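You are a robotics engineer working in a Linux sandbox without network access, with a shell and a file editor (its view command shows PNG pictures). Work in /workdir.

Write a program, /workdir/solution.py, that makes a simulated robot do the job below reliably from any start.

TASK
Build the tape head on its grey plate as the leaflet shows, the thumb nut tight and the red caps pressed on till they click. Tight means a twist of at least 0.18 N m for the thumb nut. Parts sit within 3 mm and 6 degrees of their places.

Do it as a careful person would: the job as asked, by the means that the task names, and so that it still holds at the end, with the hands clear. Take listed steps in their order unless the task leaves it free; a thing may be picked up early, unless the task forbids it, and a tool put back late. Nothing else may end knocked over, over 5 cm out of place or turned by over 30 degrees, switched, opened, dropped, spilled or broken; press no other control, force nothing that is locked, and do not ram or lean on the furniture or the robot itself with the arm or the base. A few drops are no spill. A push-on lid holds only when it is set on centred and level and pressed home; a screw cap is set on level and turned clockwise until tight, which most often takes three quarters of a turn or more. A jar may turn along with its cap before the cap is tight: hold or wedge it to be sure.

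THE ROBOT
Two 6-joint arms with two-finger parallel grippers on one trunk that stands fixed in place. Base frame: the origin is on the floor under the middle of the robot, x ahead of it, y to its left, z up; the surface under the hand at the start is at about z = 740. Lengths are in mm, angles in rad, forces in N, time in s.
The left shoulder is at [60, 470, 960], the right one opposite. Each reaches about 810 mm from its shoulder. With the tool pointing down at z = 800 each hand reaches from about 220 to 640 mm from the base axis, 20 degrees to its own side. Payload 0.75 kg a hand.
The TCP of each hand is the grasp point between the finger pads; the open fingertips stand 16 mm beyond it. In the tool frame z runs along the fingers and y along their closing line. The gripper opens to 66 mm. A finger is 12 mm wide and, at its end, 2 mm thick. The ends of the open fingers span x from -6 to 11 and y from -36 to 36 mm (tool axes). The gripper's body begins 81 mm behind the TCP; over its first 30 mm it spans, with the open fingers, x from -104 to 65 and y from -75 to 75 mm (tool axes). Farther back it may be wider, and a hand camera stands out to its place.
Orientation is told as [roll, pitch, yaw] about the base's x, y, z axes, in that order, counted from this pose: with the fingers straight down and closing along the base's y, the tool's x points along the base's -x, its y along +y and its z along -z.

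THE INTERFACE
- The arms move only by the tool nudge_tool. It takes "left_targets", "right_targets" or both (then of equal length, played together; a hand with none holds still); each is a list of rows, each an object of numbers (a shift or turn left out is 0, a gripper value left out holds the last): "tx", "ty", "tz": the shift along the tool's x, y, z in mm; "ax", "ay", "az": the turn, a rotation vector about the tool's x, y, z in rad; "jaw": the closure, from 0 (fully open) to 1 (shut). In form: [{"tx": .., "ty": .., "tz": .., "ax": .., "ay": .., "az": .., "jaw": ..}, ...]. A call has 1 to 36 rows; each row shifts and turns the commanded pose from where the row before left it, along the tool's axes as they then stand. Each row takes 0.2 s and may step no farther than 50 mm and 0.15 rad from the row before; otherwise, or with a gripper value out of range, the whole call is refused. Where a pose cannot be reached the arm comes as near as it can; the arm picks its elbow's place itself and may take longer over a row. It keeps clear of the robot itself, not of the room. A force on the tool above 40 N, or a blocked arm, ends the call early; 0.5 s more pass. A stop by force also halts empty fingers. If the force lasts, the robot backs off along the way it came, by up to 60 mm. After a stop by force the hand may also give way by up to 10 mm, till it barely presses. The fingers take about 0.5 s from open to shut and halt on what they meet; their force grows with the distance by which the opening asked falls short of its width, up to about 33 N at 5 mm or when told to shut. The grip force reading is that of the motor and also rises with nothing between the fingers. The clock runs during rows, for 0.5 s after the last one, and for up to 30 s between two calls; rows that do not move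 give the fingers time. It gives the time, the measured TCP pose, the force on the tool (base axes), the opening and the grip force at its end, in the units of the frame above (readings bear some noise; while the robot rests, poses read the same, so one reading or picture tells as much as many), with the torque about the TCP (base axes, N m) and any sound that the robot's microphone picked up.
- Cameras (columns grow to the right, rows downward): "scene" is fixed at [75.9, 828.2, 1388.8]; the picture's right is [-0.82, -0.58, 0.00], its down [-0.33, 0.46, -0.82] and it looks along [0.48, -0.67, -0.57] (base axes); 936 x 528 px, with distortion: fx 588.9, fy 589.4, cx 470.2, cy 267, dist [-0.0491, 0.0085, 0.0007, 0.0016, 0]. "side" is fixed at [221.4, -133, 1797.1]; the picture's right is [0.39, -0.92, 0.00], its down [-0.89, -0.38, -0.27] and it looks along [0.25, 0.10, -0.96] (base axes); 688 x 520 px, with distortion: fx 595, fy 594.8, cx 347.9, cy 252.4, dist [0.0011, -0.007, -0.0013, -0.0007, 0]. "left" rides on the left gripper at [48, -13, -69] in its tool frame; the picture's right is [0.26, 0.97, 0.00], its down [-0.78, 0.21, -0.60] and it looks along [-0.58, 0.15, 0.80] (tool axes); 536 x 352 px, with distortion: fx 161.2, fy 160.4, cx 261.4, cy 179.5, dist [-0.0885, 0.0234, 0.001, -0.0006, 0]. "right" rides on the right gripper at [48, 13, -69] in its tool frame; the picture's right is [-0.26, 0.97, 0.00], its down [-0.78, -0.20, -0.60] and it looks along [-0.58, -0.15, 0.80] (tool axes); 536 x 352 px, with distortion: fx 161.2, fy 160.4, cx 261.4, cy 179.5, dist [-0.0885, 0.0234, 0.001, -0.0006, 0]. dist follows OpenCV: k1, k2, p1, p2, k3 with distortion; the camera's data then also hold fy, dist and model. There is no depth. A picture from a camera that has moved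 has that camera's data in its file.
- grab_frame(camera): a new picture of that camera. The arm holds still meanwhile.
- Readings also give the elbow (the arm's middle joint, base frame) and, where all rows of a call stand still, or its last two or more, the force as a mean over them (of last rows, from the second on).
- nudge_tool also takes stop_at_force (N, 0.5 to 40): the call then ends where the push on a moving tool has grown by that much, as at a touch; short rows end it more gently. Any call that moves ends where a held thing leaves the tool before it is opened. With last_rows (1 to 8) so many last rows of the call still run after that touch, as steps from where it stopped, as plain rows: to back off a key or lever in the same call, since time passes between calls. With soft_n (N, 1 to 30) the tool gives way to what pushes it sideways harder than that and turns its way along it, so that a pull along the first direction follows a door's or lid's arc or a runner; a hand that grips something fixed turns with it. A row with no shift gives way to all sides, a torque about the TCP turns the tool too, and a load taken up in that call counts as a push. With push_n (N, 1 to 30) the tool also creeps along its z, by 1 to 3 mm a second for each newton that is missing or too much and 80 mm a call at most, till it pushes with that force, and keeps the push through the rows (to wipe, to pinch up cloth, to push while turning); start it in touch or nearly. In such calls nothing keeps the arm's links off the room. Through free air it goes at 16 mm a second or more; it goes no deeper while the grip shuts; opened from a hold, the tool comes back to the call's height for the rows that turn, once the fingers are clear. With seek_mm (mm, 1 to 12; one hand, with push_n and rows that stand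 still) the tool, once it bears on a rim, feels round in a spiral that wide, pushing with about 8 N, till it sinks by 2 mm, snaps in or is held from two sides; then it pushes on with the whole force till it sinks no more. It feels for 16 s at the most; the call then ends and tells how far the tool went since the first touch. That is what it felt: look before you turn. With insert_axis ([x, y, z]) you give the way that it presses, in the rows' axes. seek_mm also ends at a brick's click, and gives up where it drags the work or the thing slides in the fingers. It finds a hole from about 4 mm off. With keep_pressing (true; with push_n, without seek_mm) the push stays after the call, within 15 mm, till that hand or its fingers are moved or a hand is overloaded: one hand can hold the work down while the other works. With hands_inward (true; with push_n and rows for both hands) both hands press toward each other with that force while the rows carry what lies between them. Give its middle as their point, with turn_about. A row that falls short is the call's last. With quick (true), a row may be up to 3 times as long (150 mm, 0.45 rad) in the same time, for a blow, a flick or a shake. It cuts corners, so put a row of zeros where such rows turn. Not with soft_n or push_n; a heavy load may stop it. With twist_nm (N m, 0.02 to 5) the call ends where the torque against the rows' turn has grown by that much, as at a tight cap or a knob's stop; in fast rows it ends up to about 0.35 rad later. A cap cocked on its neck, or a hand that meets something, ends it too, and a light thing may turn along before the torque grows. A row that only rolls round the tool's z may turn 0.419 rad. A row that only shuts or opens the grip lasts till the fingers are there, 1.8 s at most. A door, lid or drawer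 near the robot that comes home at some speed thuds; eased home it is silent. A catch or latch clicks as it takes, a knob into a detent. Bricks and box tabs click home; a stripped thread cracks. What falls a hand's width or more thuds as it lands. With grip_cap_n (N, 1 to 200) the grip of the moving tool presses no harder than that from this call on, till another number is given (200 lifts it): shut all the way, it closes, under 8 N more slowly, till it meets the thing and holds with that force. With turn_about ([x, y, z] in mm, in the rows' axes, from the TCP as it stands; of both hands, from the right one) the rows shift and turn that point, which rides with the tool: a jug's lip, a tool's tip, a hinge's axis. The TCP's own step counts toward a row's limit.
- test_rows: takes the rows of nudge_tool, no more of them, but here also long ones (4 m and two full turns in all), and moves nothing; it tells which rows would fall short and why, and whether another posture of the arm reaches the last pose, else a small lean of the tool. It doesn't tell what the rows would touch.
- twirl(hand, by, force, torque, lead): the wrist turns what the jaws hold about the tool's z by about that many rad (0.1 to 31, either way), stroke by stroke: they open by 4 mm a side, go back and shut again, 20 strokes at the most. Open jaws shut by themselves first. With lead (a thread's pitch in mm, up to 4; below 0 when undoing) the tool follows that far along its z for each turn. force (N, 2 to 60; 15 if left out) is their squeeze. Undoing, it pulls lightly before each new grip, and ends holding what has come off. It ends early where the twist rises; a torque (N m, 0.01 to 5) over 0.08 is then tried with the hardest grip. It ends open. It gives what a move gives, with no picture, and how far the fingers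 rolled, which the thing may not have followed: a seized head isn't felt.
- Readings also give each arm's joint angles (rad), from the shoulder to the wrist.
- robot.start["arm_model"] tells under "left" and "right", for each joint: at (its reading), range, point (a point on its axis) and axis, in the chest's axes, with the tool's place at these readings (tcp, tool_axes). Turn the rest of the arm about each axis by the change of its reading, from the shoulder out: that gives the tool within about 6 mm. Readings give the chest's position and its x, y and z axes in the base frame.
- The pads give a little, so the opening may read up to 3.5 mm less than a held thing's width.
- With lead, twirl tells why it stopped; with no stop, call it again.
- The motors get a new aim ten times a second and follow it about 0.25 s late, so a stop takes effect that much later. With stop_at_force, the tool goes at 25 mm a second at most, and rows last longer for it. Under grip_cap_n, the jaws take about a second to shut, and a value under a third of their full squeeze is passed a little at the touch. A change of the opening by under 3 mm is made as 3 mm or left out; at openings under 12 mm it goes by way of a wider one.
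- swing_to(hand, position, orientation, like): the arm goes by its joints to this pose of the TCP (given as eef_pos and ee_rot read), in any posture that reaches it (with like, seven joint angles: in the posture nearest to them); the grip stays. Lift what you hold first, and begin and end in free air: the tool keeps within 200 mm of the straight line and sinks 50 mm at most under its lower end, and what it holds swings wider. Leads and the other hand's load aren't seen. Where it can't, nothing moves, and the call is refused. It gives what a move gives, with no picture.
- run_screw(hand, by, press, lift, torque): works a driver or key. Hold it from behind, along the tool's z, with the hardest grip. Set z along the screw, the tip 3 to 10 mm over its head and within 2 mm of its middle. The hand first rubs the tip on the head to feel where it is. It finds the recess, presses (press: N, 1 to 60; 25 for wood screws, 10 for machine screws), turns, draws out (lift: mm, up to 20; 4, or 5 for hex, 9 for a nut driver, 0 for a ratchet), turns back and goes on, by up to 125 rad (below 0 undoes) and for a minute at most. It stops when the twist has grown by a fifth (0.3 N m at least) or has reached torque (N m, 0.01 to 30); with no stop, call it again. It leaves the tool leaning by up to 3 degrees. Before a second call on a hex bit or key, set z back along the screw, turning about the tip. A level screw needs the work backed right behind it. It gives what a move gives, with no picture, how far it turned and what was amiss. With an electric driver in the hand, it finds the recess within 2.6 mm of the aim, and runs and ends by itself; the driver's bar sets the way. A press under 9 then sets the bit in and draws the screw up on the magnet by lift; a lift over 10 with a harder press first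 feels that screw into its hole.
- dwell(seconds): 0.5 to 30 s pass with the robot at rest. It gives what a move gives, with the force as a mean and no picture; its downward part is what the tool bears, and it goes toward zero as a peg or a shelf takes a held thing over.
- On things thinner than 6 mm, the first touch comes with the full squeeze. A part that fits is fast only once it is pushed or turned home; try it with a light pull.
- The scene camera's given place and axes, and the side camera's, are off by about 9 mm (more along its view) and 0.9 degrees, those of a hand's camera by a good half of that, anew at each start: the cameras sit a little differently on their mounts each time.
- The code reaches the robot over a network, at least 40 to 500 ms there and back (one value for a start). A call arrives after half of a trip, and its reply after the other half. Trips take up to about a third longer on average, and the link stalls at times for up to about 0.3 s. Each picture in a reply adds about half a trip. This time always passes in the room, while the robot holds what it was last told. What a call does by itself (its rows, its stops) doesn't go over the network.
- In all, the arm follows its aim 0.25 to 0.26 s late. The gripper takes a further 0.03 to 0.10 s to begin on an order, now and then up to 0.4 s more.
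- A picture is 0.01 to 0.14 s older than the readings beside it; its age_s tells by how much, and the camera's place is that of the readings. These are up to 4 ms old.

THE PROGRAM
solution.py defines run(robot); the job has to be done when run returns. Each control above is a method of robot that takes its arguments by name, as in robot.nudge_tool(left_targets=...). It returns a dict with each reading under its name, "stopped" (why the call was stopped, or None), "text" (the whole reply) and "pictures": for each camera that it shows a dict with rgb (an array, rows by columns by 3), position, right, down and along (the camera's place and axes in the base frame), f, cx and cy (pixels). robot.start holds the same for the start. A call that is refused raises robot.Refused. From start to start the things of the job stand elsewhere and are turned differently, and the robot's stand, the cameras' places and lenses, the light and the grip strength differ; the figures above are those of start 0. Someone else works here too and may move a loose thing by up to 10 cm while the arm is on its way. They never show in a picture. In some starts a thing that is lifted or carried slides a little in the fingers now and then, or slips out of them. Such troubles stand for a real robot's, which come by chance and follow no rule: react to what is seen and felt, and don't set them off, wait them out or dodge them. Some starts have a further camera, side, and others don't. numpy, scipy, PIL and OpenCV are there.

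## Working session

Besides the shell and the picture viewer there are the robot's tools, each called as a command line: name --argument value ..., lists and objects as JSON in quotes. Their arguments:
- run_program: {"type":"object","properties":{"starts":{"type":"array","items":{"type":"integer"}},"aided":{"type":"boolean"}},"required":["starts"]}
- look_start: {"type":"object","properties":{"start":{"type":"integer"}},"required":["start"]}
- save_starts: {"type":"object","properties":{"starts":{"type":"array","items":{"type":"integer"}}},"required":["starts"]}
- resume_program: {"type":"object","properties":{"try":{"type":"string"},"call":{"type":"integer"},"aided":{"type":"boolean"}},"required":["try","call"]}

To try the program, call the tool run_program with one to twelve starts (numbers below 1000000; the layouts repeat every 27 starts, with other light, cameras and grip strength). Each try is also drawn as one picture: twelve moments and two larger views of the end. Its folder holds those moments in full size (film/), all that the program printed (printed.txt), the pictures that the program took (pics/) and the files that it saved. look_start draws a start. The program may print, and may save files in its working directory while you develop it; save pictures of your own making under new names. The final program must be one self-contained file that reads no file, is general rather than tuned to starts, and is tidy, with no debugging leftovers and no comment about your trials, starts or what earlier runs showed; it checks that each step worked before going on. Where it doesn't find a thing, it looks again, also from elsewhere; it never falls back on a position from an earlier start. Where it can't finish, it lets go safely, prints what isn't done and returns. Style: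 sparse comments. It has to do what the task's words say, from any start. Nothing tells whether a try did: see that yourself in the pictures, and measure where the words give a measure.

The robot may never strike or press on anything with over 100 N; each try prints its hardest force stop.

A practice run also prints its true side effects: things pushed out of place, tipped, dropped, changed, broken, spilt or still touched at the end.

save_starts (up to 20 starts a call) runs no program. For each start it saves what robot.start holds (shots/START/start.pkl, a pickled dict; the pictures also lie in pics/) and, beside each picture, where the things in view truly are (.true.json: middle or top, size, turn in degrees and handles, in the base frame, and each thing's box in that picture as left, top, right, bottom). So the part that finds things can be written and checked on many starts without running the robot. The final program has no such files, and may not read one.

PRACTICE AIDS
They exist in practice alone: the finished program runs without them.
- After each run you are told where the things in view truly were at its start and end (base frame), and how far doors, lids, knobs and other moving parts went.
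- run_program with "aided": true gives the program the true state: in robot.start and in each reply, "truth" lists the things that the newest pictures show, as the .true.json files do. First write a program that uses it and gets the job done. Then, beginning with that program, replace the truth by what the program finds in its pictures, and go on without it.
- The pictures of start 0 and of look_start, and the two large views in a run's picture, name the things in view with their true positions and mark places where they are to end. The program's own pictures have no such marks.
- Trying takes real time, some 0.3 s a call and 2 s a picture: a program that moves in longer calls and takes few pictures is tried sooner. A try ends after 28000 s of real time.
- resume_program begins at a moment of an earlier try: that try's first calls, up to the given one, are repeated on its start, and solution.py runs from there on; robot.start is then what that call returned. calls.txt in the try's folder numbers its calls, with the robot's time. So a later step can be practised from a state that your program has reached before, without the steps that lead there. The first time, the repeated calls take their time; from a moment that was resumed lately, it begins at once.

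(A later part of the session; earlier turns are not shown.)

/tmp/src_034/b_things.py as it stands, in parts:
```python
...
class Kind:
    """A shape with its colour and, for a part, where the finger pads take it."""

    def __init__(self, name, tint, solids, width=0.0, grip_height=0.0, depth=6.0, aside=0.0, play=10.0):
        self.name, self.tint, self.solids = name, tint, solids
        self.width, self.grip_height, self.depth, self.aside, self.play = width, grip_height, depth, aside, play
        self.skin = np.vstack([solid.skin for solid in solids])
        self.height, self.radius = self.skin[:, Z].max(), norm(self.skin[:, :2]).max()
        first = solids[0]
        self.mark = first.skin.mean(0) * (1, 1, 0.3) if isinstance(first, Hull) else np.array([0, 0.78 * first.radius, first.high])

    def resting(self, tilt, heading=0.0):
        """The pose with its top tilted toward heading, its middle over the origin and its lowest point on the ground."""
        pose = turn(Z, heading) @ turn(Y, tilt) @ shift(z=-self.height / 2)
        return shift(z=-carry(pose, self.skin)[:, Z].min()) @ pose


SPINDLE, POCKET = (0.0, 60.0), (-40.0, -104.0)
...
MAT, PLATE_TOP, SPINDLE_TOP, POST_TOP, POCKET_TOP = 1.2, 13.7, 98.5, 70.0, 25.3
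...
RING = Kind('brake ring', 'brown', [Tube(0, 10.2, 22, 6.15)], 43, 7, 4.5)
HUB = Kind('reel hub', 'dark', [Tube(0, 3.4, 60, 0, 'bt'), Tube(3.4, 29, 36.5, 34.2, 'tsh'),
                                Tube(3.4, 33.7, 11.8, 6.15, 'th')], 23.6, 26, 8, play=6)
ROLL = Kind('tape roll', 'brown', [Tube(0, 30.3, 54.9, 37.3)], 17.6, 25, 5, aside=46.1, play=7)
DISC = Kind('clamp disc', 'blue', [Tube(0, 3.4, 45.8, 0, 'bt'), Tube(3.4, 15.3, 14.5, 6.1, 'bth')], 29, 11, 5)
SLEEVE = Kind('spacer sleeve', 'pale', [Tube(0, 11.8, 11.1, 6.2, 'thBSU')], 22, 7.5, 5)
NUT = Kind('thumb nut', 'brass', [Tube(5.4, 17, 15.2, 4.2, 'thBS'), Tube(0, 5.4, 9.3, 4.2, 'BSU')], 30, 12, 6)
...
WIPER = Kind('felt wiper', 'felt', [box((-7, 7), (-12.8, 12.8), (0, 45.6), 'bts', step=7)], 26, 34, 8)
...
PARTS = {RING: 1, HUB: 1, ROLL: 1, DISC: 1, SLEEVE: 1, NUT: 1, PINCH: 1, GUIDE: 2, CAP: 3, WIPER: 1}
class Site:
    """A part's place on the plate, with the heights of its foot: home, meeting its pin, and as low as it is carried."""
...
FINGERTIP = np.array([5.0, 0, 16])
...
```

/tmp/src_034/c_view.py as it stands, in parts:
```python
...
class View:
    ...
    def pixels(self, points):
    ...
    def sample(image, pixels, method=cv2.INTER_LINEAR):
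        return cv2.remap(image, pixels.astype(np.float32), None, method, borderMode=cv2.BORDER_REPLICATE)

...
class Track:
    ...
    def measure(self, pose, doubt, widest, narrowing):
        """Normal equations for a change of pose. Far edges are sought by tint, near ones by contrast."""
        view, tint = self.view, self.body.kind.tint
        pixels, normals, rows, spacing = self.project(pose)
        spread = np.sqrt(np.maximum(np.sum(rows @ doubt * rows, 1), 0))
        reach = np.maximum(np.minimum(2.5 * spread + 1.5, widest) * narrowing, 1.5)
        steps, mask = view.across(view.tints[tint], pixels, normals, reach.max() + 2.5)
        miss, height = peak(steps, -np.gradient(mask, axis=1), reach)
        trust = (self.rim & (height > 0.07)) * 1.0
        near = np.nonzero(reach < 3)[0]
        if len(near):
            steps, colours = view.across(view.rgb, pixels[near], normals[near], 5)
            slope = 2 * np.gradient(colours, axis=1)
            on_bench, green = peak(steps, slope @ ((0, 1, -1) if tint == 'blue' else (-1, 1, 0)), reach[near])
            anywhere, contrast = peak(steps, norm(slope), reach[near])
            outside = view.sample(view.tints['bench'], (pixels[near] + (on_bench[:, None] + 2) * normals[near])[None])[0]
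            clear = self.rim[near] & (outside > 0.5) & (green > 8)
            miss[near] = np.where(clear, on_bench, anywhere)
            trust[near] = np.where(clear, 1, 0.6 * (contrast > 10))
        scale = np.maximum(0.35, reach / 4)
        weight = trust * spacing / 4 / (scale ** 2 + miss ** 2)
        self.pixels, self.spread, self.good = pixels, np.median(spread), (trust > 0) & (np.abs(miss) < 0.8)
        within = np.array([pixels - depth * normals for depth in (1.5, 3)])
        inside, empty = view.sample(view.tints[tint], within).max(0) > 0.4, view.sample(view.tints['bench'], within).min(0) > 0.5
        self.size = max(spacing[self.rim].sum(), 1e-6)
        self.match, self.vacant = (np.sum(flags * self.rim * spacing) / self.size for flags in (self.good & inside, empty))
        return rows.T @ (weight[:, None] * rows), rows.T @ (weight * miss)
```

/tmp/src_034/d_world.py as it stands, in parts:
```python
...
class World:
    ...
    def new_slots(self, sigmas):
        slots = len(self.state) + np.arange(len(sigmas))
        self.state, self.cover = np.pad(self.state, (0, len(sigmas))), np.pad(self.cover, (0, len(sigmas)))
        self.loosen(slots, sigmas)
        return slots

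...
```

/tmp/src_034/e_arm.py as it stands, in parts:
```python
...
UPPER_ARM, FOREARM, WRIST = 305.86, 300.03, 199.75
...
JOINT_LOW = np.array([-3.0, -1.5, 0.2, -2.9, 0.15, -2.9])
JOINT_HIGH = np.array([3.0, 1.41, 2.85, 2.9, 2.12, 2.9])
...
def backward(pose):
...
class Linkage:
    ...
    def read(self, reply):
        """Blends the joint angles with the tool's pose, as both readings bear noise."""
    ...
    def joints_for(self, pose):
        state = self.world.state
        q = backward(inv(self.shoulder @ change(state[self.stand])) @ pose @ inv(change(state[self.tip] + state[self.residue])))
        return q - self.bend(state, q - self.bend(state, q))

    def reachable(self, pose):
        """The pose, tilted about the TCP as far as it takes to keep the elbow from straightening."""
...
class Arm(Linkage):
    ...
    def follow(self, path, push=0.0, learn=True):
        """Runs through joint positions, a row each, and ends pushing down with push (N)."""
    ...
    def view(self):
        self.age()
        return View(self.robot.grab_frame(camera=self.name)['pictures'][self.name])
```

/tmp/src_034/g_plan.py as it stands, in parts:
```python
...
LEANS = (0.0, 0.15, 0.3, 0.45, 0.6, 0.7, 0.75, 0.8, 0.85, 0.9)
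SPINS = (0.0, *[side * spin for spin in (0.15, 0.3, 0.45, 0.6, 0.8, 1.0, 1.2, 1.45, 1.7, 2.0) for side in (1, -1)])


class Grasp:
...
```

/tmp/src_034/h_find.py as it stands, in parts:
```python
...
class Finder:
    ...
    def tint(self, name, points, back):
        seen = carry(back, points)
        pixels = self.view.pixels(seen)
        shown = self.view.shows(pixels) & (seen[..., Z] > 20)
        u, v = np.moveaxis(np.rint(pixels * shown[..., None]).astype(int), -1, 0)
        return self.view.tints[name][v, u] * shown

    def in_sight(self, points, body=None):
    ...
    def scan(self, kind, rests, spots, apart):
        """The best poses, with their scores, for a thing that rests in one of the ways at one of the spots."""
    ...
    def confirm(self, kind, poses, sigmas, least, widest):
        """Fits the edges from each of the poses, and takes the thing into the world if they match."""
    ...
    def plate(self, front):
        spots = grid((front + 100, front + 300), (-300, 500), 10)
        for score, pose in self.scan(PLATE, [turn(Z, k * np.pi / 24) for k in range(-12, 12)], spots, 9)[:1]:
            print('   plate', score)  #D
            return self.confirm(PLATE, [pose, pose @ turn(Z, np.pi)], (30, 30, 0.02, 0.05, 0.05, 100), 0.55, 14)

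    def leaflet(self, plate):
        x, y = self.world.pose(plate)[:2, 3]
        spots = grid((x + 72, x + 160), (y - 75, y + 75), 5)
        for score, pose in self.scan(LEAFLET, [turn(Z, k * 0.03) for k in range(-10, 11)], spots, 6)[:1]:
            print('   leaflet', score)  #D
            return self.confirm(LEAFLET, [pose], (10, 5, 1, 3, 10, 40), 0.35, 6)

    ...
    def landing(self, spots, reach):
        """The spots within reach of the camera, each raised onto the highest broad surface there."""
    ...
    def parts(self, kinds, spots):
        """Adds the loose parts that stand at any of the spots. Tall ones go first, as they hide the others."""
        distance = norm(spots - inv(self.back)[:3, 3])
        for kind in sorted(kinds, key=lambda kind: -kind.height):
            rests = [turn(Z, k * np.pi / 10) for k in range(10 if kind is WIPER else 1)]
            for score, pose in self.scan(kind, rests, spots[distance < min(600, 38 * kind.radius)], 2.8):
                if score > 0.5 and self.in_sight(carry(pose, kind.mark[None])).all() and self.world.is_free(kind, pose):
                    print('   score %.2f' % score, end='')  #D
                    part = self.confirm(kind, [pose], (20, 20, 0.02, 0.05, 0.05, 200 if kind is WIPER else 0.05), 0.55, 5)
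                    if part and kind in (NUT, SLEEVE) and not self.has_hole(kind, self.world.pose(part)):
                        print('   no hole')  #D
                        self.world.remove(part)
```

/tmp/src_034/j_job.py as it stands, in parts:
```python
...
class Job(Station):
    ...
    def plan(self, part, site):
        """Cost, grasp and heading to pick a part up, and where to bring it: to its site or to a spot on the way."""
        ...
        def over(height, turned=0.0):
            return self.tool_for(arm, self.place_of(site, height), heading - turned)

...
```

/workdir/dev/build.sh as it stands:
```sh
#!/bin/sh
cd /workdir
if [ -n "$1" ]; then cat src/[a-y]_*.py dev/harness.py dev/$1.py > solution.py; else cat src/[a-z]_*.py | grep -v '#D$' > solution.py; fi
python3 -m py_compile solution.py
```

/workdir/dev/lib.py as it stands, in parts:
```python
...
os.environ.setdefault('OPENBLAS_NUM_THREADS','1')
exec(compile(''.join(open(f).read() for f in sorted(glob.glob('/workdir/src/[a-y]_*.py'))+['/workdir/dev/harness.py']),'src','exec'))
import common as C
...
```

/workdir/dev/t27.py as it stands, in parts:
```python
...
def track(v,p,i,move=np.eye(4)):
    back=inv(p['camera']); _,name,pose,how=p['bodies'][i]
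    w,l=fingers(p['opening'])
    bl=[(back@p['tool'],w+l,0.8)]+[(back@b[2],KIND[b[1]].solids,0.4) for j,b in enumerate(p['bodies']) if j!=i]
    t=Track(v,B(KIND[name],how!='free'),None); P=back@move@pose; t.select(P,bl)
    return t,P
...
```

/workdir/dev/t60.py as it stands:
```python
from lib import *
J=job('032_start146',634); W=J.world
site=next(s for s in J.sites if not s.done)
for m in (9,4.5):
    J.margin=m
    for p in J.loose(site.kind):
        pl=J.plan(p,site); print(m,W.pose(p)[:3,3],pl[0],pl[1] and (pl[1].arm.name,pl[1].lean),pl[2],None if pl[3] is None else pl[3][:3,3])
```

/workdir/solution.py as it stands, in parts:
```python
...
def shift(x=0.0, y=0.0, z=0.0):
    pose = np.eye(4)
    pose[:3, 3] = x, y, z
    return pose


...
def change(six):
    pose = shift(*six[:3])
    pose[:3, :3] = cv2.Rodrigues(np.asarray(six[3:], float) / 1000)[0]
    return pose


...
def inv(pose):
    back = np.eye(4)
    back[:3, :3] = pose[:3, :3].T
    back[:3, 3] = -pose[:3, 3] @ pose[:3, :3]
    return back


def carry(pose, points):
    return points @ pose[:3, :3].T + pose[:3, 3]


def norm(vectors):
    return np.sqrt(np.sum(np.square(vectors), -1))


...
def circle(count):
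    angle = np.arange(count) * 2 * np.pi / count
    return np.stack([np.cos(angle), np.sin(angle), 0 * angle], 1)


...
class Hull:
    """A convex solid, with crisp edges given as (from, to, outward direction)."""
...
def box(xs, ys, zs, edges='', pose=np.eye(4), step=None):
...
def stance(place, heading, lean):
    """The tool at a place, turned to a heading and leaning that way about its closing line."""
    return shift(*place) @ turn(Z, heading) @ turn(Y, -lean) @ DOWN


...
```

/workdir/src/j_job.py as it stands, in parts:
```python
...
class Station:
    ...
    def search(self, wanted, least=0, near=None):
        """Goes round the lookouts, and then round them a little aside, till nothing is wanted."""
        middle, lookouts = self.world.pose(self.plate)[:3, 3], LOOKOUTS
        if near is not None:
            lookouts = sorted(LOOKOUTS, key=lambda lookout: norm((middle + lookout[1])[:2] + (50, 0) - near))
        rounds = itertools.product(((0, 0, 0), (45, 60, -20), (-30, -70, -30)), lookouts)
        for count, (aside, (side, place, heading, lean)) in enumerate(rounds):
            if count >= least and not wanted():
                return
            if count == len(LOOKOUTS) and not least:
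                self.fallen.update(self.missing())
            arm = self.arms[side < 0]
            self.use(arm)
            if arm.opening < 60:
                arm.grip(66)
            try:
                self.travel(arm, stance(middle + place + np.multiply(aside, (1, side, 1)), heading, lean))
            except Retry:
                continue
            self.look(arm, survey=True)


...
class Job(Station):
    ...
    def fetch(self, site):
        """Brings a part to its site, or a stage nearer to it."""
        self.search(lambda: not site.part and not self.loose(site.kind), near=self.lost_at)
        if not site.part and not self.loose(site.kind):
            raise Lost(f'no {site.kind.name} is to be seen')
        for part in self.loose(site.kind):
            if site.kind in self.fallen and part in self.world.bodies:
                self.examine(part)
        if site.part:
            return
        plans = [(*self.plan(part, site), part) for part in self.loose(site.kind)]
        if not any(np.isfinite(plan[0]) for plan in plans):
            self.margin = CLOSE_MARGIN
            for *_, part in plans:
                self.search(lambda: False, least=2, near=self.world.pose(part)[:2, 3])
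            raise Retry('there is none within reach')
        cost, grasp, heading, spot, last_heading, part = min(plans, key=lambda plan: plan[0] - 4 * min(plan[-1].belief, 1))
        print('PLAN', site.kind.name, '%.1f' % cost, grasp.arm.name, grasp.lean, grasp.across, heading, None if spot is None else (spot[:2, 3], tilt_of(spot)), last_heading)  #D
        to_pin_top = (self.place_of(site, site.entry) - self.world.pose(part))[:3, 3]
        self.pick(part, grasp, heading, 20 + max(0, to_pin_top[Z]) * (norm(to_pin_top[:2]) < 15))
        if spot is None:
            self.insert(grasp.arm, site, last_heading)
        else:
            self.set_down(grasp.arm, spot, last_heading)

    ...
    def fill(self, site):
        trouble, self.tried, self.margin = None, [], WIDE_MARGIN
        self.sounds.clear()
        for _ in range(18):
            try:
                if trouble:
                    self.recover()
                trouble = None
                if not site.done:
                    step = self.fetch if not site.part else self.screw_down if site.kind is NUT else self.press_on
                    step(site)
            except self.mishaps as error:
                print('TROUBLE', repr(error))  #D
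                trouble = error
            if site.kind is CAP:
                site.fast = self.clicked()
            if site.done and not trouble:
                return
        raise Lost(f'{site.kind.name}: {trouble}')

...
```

```bash
cd /workdir; awk 'length>120{print FILENAME":"FNR": "$0}' src/*.py | grep -v '#D$'
```

```text
src/b_things.py:13:         self.mark = first.skin.mean(0) * (1, 1, 0.3) if isinstance(first, Hull) else np.array([0, 0.78 * first.radius, first.high])
src/b_things.py:16:         """The pose with its top tilted toward heading, its middle over the origin and its lowest point on the ground."""
src/b_things.py:69:     return [Site(RING, SPINDLE, 14, SPINDLE_TOP), Site(HUB, SPINDLE, 24, SPINDLE_TOP), Site(ROLL, SPINDLE, 27.5, 53, 35),
src/b_things.py:95: HAND = [box((-28, 24), (-72, 72), (-112, -74)), box((22, 65), (-26, 26), (-95, -58)), box((-40, 40), (-42, 42), (-240, -110)),
src/b_things.py:96:         Hull([(x, y, z) for x, z in ((-25, -100), (-104, -94), (-118, -122), (-80, -143), (-25, -130)) for y in (-23, 23)])]
src/c_view.py:27:                  'brass': yellow | (self.rgb[..., :2].min(2) > 240), 'felt': yellow | dull & (value < 0.5), 'finger': dull & (value < 0.6)}
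src/c_view.py:124:             outside = view.sample(view.tints['bench'], (pixels[near] + (on_bench[:, None] + 2) * normals[near])[None])[0]
src/c_view.py:132:         inside, empty = view.sample(view.tints[tint], within).max(0) > 0.4, view.sample(view.tints['bench'], within).min(0) > 0.5
src/c_view.py:134:         self.match, self.vacant = (np.sum(flags * self.rim * spacing) / self.size for flags in (self.good & inside, empty))
src/d_world.py:24:     return sum(track.match * track.size for track in tracks.values()) / (sum(track.size for track in tracks.values()) + 10)
src/d_world.py:65:         return all(solid.gap(carry(inv(self.pose(body)), core)).min() > 0 for body in self.bodies for solid in body.kind.solids)
src/e_arm.py:23:     elbow = np.arccos(np.clip((x * x + y * y + z * z - UPPER_ARM ** 2 - FOREARM ** 2) / (2 * UPPER_ARM * FOREARM), -1, 1))
src/e_arm.py:65:             world.new_slots(sigmas) for sigmas in ([35, 35, 35, 70, 45, 50], [0.01, 3, 3, 10, 10, 0.01], [3, 3, 4, 6, 6, 3],
src/e_arm.py:104:         q = backward(inv(self.shoulder @ change(state[self.stand])) @ pose @ inv(change(state[self.tip] + state[self.residue])))
src/g_plan.py:19:         self.tool = stance((0, kind.aside * variant, height), 0, lean) @ shift(0 if kind is NUT else -2, 0, kind.depth - 16)
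src/g_plan.py:48:             if np.any(q < JOINT_LOW + (0, 0, 0.22, 0, 0.07, 0)) or np.any(q > JOINT_HIGH - (0.05, 0.01, 0, 0.05, 0.05, 0.05)):
src/h_find.py:65:                 found += [(scores[k], shift(*group[k]) @ rest) for k in np.nonzero(scores > 0.8 * max(0.3, scores.max()))[0]]
src/h_find.py:116:         paper = (self.tint('pale', foot, self.back) - self.tint('bench', foot, self.back)) * self.in_sight(foot, leaflet)
src/h_find.py:130:         for score, pose in self.scan(kind, [shift(*-seat[:3, 3]) @ seat], seat[:3, 3] + np.outer(rises, (0, 0, 1)), 2.8)[:1]:
src/h_find.py:146:         world, spots, sigmas = self.world, self.landing(spots, min(500, 22 * kind.radius + 60)), (2, 2, 2, 120, 120, 0.05)
src/h_find.py:150:         found = sorted((pair for rest in rests for pair in self.scan(kind, [rest], spots, 2.8)[:2]), key=lambda pair: -pair[0])
src/h_find.py:151:         poses = [pose for score, pose in found[:50] if score > 0.4 and self.in_sight(carry(pose, kind.skin)).mean() > 0.5]
src/h_find.py:171:                     part = self.confirm(kind, [pose], (20, 20, 0.02, 0.05, 0.05, 200 if kind is WIPER else 0.05), 0.55, 5)
src/j_job.py:26:         self.active = self.plate = self.leaflet = self.front = self.area = self.grasp = self.finder = self.lost_at = None
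src/j_job.py:29:         return [body for body in self.world.bodies if body.kind in PARTS and not body.parent and kind in (None, body.kind)]
src/j_job.py:193:         cost = np.maximum(reach, 520) + 2 * np.maximum(0, 35 - room) + 2 * np.maximum(0, self.front + radius + 35 - spots[:, X])
src/j_job.py:196:             if room[k] > 6 and reach[k] < 760 and len(chosen) < count and all(norm(spots[k] - other) > 30 for other in chosen):
src/j_job.py:229:                 plans += [(picks[grasp][0] + there[grasp][0] + onward + 1.5, grasp, picks[grasp][1], place, there[grasp][1])
src/j_job.py:318:             arm.follow([arm.joints_for(arm.reachable(over(foot, turned))) for turned in np.arange(9) / 8], push=4, learn=False)
src/j_job.py:326:         if track and track.size > 10 and track.match < 0.3 or world.pose(part)[Z, 3] > site.seat + 3 + 7 * (kind is NUT):
src/j_job.py:345:                 arm.follow([arm.joints_for(shift(*1.5 * point) @ over(level)) for point in [*circle(8), np.zeros(3)]], learn=False)
src/j_job.py:459:         cost, grasp, heading, spot, last_heading, part = min(plans, key=lambda plan: plan[0] - 4 * min(plan[-1].belief, 1))
```

```bash
cd /workdir; cat > /tmp/tidy.py <<'E'
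def sub(p,*pairs):
    p='/workdir/src/'+p; s=open(p).read()
    for a,b in pairs:
        assert s.count(a)==1,(p,a,s.count(a))
        s=s.replace(a,b)
    open(p,'w').write(s)
sub('b_things.py',
('''        self.mark = first.skin.mean(0) * (1, 1, 0.3) if isinstance(first, Hull) else np.array([0, 0.78 * first.radius, first.high])
''','''        if isinstance(first, Hull):
            self.mark = first.skin.mean(0) * (1, 1, 0.3)
        else:
            self.mark = np.array([0, 0.78 * first.radius, first.high])
'''),
('''"""A shape with its colour and, for a part, where the finger pads take it."""''','''"""A shape with its tint, a mark that shows the tint and, for a part, where the finger pads take it."""'''),
('''"""The pose with its top tilted toward heading, its middle over the origin and its lowest point on the ground."""''','''"""The pose on the ground with its middle over the origin and its top tilted toward heading."""'''),
('''    return [Site(RING, SPINDLE, 14, SPINDLE_TOP), Site(HUB, SPINDLE, 24, SPINDLE_TOP), Site(ROLL, SPINDLE, 27.5, 53, 35),
            Site(DISC, SPINDLE, 58, SPINDLE_TOP), Site(SLEEVE, SPINDLE, 74, SPINDLE_TOP),
            Site(NUT, SPINDLE, 86, SPINDLE_TOP, 92.5),
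''','''    return [Site(RING, SPINDLE, 14, SPINDLE_TOP), Site(HUB, SPINDLE, 24, SPINDLE_TOP),
            Site(ROLL, SPINDLE, 27.5, 53, 35), Site(DISC, SPINDLE, 58, SPINDLE_TOP),
            Site(SLEEVE, SPINDLE, 74, SPINDLE_TOP), Site(NUT, SPINDLE, 86, SPINDLE_TOP, 92.5),
'''),
('''HAND = [box((-28, 24), (-72, 72), (-112, -74)), box((22, 65), (-26, 26), (-95, -58)), box((-40, 40), (-42, 42), (-240, -110)),
        Hull([(x, y, z) for x, z in ((-25, -100), (-104, -94), (-118, -122), (-80, -143), (-25, -130)) for y in (-23, 23)])]
''','''HAND = [box((-28, 24), (-72, 72), (-112, -74)), box((22, 65), (-26, 26), (-95, -58)),
        box((-40, 40), (-42, 42), (-240, -110)),
        Hull([(x, y, z) for x, z in ((-25, -100), (-104, -94), (-118, -122), (-80, -143), (-25, -130))
              for y in (-23, 23)])]

'''))
sub('c_view.py',
("""'felt': yellow | dull & (value < 0.5), 'finger'""","""'felt': yellow | dull & (value < 0.5),
                 'finger'"""),
('''            outside = view.sample(view.tints['bench'], (pixels[near] + (on_bench[:, None] + 2) * normals[near])[None])[0]
''','''            beyond = pixels[near] + (on_bench[:, None] + 2) * normals[near]
            outside = view.sample(view.tints['bench'], beyond[None])[0]
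'''),
('''        self.pixels, self.spread, self.good = pixels, np.median(spread), (trust > 0) & (np.abs(miss) < 0.8)
''','''        self.pixels = pixels  #D
        self.spread, self.good = np.median(spread), (trust > 0) & (np.abs(miss) < 0.8)
'''),
('''        inside, empty = view.sample(view.tints[tint], within).max(0) > 0.4, view.sample(view.tints['bench'], within).min(0) > 0.5
''','''        inside = view.sample(view.tints[tint], within).max(0) > 0.4
        empty = view.sample(view.tints['bench'], within).min(0) > 0.5
'''),
('''        self.match, self.vacant = (np.sum(flags * self.rim * spacing) / self.size for flags in (self.good & inside, empty))
''','''        self.match = spacing[self.rim & self.good & inside].sum() / self.size
        self.vacant = spacing[self.rim & empty].sum() / self.size
'''))
sub('d_world.py',
('''    return sum(track.match * track.size for track in tracks.values()) / (sum(track.size for track in tracks.values()) + 10)
''','''    seen = sum(track.match * track.size for track in tracks.values())
    return seen / (sum(track.size for track in tracks.values()) + 10)
'''),
('''.min() > 0 for body in self.bodies for solid in body.kind.solids)''','''.min() > 0
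                   for body in self.bodies for solid in body.kind.solids)'''))
sub('e_arm.py',
('''    elbow = np.arccos(np.clip((x * x + y * y + z * z - UPPER_ARM ** 2 - FOREARM ** 2) / (2 * UPPER_ARM * FOREARM), -1, 1))
''','''    cosine = (x * x + y * y + z * z - UPPER_ARM ** 2 - FOREARM ** 2) / (2 * UPPER_ARM * FOREARM)
    elbow = np.arccos(np.clip(cosine, -1, 1))
'''),
('''            world.new_slots(sigmas) for sigmas in ([35, 35, 35, 70, 45, 50], [0.01, 3, 3, 10, 10, 0.01], [3, 3, 4, 6, 6, 3],
                                                   [1, 0.5, 1, 4, 4, 4], self.RESIDUE, [5, 5, 5, 6, 6, 6])]
''','''            world.new_slots(sigmas) for sigmas in (
                [35, 35, 35, 70, 45, 50], [0.01, 3, 3, 10, 10, 0.01], [3, 3, 4, 6, 6, 3],
                [1, 0.5, 1, 4, 4, 4], self.RESIDUE, [5, 5, 5, 6, 6, 6])]
'''),
('''        q = backward(inv(self.shoulder @ change(state[self.stand])) @ pose @ inv(change(state[self.tip] + state[self.residue])))
''','''        root, tip = self.shoulder @ change(state[self.stand]), change(state[self.tip] + state[self.residue])
        q = backward(inv(root) @ pose @ inv(tip))
'''))
sub('g_plan.py',
('''        self.tool = stance((0, kind.aside * variant, height), 0, lean) @ shift(0 if kind is NUT else -2, 0, kind.depth - 16)
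''','''        pads = stance((0, kind.aside * variant, height), 0, lean)
        self.tool = pads @ shift(0 if kind is NUT else -2, 0, kind.depth - FINGERTIP[Z])
'''),
('''            if np.any(q < JOINT_LOW + (0, 0, 0.22, 0, 0.07, 0)) or np.any(q > JOINT_HIGH - (0.05, 0.01, 0, 0.05, 0.05, 0.05)):
''','''            if np.any(q < GRASP_LOW) or np.any(q > GRASP_HIGH):
'''),
('''for side in (1, -1)])
''','''for side in (1, -1)])
GRASP_LOW, GRASP_HIGH = JOINT_LOW + (0, 0, 0.22, 0, 0.07, 0), JOINT_HIGH - (0.05, 0.01, 0, 0.05, 0.05, 0.05)
'''))
sub('h_find.py',
('''                found += [(scores[k], shift(*group[k]) @ rest) for k in np.nonzero(scores > 0.8 * max(0.3, scores.max()))[0]]
''','''                leading = np.nonzero(scores > 0.8 * max(0.3, scores.max()))[0]
                found += [(scores[k], shift(*group[k]) @ rest) for k in leading]
'''),
('''        paper = (self.tint('pale', foot, self.back) - self.tint('bench', foot, self.back)) * self.in_sight(foot, leaflet)
''','''        paper = self.tint('pale', foot, self.back) - self.tint('bench', foot, self.back)
        paper = paper * self.in_sight(foot, leaflet)
'''),
('''        for score, pose in self.scan(kind, [shift(*-seat[:3, 3]) @ seat], seat[:3, 3] + np.outer(rises, (0, 0, 1)), 2.8)[:1]:
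''','''        spots = seat[:3, 3] + np.outer(rises, (0, 0, 1))
        for score, pose in self.scan(kind, [shift(*-seat[:3, 3]) @ seat], spots, 2.8)[:1]:
'''),
('''        world, spots, sigmas = self.world, self.landing(spots, min(500, 22 * kind.radius + 60)), (2, 2, 2, 120, 120, 0.05)
''','''        world, sigmas = self.world, (2, 2, 2, 120, 120, 0.05)
        spots = self.landing(spots, min(500, 22 * kind.radius + 60))
'''),
('''        found = sorted((pair for rest in rests for pair in self.scan(kind, [rest], spots, 2.8)[:2]), key=lambda pair: -pair[0])
        poses = [pose for score, pose in found[:50] if score > 0.4 and self.in_sight(carry(pose, kind.skin)).mean() > 0.5]
''','''        found = [pair for rest in rests for pair in self.scan(kind, [rest], spots, 2.8)[:2]]
        poses = [pose for score, pose in sorted(found, key=lambda pair: -pair[0])[:50]
                 if score > 0.4 and self.in_sight(carry(pose, kind.skin)).mean() > 0.5]
'''),
('''                    part = self.confirm(kind, [pose], (20, 20, 0.02, 0.05, 0.05, 200 if kind is WIPER else 0.05), 0.55, 5)
''','''                    part = self.confirm(kind, [pose], sigmas, 0.55, 5)
'''),
('''range(10 if kind is WIPER else 1)]
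''','''range(10 if kind is WIPER else 1)]
            sigmas = 20, 20, 0.02, 0.05, 0.05, 200 if kind is WIPER else 0.05
'''))
sub('j_job.py',
('''        self.active = self.plate = self.leaflet = self.front = self.area = self.grasp = self.finder = self.lost_at = None
''','''        self.plate = self.leaflet = self.front = self.area = None
        self.active = self.grasp = self.finder = self.lost_at = None
'''),
('''        return [body for body in self.world.bodies if body.kind in PARTS and not body.parent and kind in (None, body.kind)]
''','''        return [body for body in self.world.bodies
                if body.kind in PARTS and not body.parent and kind in (None, body.kind)]
'''),
('''        cost = np.maximum(reach, 520) + 2 * np.maximum(0, 35 - room) + 2 * np.maximum(0, self.front + radius + 35 - spots[:, X])
''','''        tight = np.maximum(0, 35 - room) + np.maximum(0, self.front + radius + 35 - spots[:, X])
        cost = np.maximum(reach, 520) + 2 * tight
'''),
('''            if room[k] > 6 and reach[k] < 760 and len(chosen) < count and all(norm(spots[k] - other) > 30 for other in chosen):
''','''            fits = room[k] > 6 and reach[k] < 760
            if fits and len(chosen) < count and all(norm(spots[k] - other) > 30 for other in chosen):
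'''),
('''                plans += [(picks[grasp][0] + there[grasp][0] + onward + 1.5, grasp, picks[grasp][1], place, there[grasp][1])
                          for grasp in picks if grasp in there and np.isfinite(onward)]
''','''                plans += [(cost + there[grasp][0] + onward + 1.5, grasp, heading, place, there[grasp][1])
                          for grasp, (cost, heading) in picks.items() if grasp in there and np.isfinite(onward)]
'''),
('''            arm.follow([arm.joints_for(arm.reachable(over(foot, turned))) for turned in np.arange(9) / 8], push=4, learn=False)
''','''            first_turn = [arm.reachable(over(foot, turned)) for turned in np.arange(9) / 8]
            arm.follow([arm.joints_for(tool) for tool in first_turn], push=4, learn=False)
'''),
('''        if track and track.size > 10 and track.match < 0.3 or world.pose(part)[Z, 3] > site.seat + 3 + 7 * (kind is NUT):
''','''        unseen = track and track.size > 10 and track.match < 0.3
        if unseen or world.pose(part)[Z, 3] > site.seat + 3 + 7 * (kind is NUT):
'''),
('''                arm.follow([arm.joints_for(shift(*1.5 * point) @ over(level)) for point in [*circle(8), np.zeros(3)]], learn=False)
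''','''                around = [shift(*1.5 * point) @ over(level) for point in [*circle(8), np.zeros(3)]]
                arm.follow([arm.joints_for(tool) for tool in around], learn=False)
'''),
('''        cost, grasp, heading, spot, last_heading, part = min(plans, key=lambda plan: plan[0] - 4 * min(plan[-1].belief, 1))
''','''        best = min(plans, key=lambda plan: plan[0] - 4 * min(plan[-1].belief, 1))
        _, grasp, heading, spot, last_heading, part = best
'''),
("""'%.1f' % cost, grasp""","""'%.1f' % best[0], grasp"""),
('''            except Retry:
                continue
''','''            except self.mishaps:
                continue
'''),
('''                print('TROUBLE', repr(error))  #D
''','''                print('TROUBLE', repr(error))  #D
                print(f'Mishap with the {site.kind.name}: {error}')
'''))
E
python3 /tmp/tidy.py; sh dev/build.sh; awk 'length>120' solution.py; grep -n -B3 '^# ------' solution.py | grep -v '^--$' | cut -c1-60 | awk -F'[-:]' '{print}' | head -50; grep -n 'print' solution.py; tail -15 solution.py; wc -l solution.py
```

```text
15-X, Y, Z = range(3)
16-
17-
18:# -------------------------------------------------------
174-    return solid
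175-
176-
177:# ------------------------------------------------------
276-              for y in (-23, 23)])]
277-
278-
279:# ------------------------------------------------------
416-        return rows.T @ (weight[:, None] * rows), rows.T
417-
418-
419:# ------------------------------------------------------
543-        self.accept(state, cover)
544-        return tracks
545-
546:# ------------------------------------------------------
784-        return View(self.robot.grab_frame(camera=self.na
785-
786-
787:# ------------------------------------------------------
854-                break
855-        return best[1] if best and best[0] > allowed - 6
856-
857:# ------------------------------------------------------
920-
921-
922-
923:# ------------------------------------------------------
1092-                    if part and kind in (NUT, SLEEVE) a
1093-                        self.world.remove(part)
1094-
1095:# -----------------------------------------------------
1233-            self.look(arm, survey=True)
1234-
1235-
1236:# -----------------------------------------------------
1583:                print(f'Mishap with the {site.kind.name}: {error}')
1600:                print('Could not clear the hand:', trouble)
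1602:        print('Not done: ' + ', '.join(undone) if undone else 'The tape head is built.')
1613:        print('Stopped:', trouble)
                print('Could not clear the hand:', trouble)
        undone = [site.kind.name for site in self.sites if not site.done]
        print('Not done: ' + ', '.join(undone) if undone else 'The tape head is built.')


def run(robot):
    job = Job(robot)
    try:
        job.find_plate()
        job.search(job.missing, least=len(LOOKOUTS))
        for site in job.sites:
            job.fill(site)
    except (Lost, *job.mishaps) as trouble:
        print('Stopped:', trouble)
    job.leave()
1614 solution.py
```

```bash
cd /workdir; python3 - <<'E'
import glob
for i,f in enumerate(sorted(glob.glob('src/*.py'))):
    s=open(f).read().strip('\n')+'\n'
    open(f,'w').write(('\n\n' if i else '')+s)
E
sh dev/build.sh; python3 - <<'E'
import ast,builtins,re,collections
s=open('/workdir/solution.py').read(); t=ast.parse(s)
loads={n.id for n in ast.walk(t) if isinstance(n,ast.Name) and isinstance(n.ctx,ast.Load)}
stores={n.id for n in ast.walk(t) if isinstance(n,ast.Name) and isinstance(n.ctx,ast.Store)}|{n.name for n in ast.walk(t) if isinstance(n,(ast.FunctionDef,ast.ClassDef,ast.ExceptHandler))}|{a.arg for a in ast.walk(t) if isinstance(a,ast.arg)}|{a.asname or a.name for a in ast.walk(t) if isinstance(a,ast.alias)}
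print('undefined',loads-stores-set(dir(builtins)))
attrs=collections.Counter(n.attr for n in ast.walk(t) if isinstance(n,ast.Attribute) and isinstance(n.ctx,ast.Load))
print('unused names',{x for x in stores if x and x not in loads and x not in attrs})
print('unused attrs',{n.attr for n in ast.walk(t) if isinstance(n,ast.Attribute) and isinstance(n.ctx,ast.Store)}-set(attrs))
for f in ast.walk(t):
    if isinstance(f,ast.FunctionDef):
        L={n.id for n in ast.walk(f) if isinstance(n,ast.Name) and isinstance(n.ctx,ast.Load)}; S={n.id for n in ast.walk(f) if isinstance(n,ast.Name) and isinstance(n.ctx,ast.Store)}|{a.arg for a in f.args.args}
        if S-L-{'_','self'}: print(f.name,S-L-{'_','self'})
print(re.findall(r'\n{4,}',s), 'truth' in s, 'open(' in s)
E
cd dev; python3 sweep.py "[11]"; python3 t60.py; grep -n '#' ../solution.py | grep -v '# ----'
```

```text
undefined set()
unused names {'run', '_'}
unused attrs set()
outline {'eye', 'faint'}
plate {'score'}
leaflet {'score'}
on_pin {'score'}
[] False False
11 no plate
9 [ 712.37 -169.89   -0.  ] 4.691461069967191 ('right', 0.8) 0.581159725090113 None
4.5 [ 712.37 -169.89   -0.  ] 4.566601977247526 ('right', 0.85) 0.581159725090113 None
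615:        # The joints' offsets turn the tool by degrees but shift it by millimetres only.
1107:# From the plate's middle: the arm's side, the tool's place, its heading and its lean.
```

```bash
cd /workdir; sed -i 's/for score, pose in self.scan(kind, \[shift(\*-seat/for _, pose in self.scan(kind, [shift(*-seat/; s/for score, pose in self.scan(PLATE/for _, pose in self.scan(PLATE/; s/for score, pose in self.scan(LEAFLET/for _, pose in self.scan(LEAFLET/; /print(.   plate., score)/d; /print(.   leaflet., score)/d' src/h_find.py; sh dev/build.sh; grep -n 'for _, pose' solution.py; cd dev; python3 sweep.py "[2]"; cd ..; rm -rf /tmp/src_035; cp -r src /tmp/src_035; cp solution.py /tmp/final_035.py; md5sum solution.py
```

```text
1022:        for _, pose in self.scan(PLATE, [turn(Z, k * np.pi / 24) for k in range(-12, 12)], spots, 9)[:1]:
1028:        for _, pose in self.scan(LEAFLET, [turn(Z, k * 0.03) for k in range(-10, 11)], spots, 6)[:1]:
1050:        for _, pose in self.scan(kind, [shift(*-seat[:3, 3]) @ seat], spots, 2.8)[:1]:
2 [535.  78.] disc:4.1r0.7R[23,28,35] roller:3.2r0.0R[23,20,16]
987be945e7c30f99fc3a827aeac6e17c  solution.py
```

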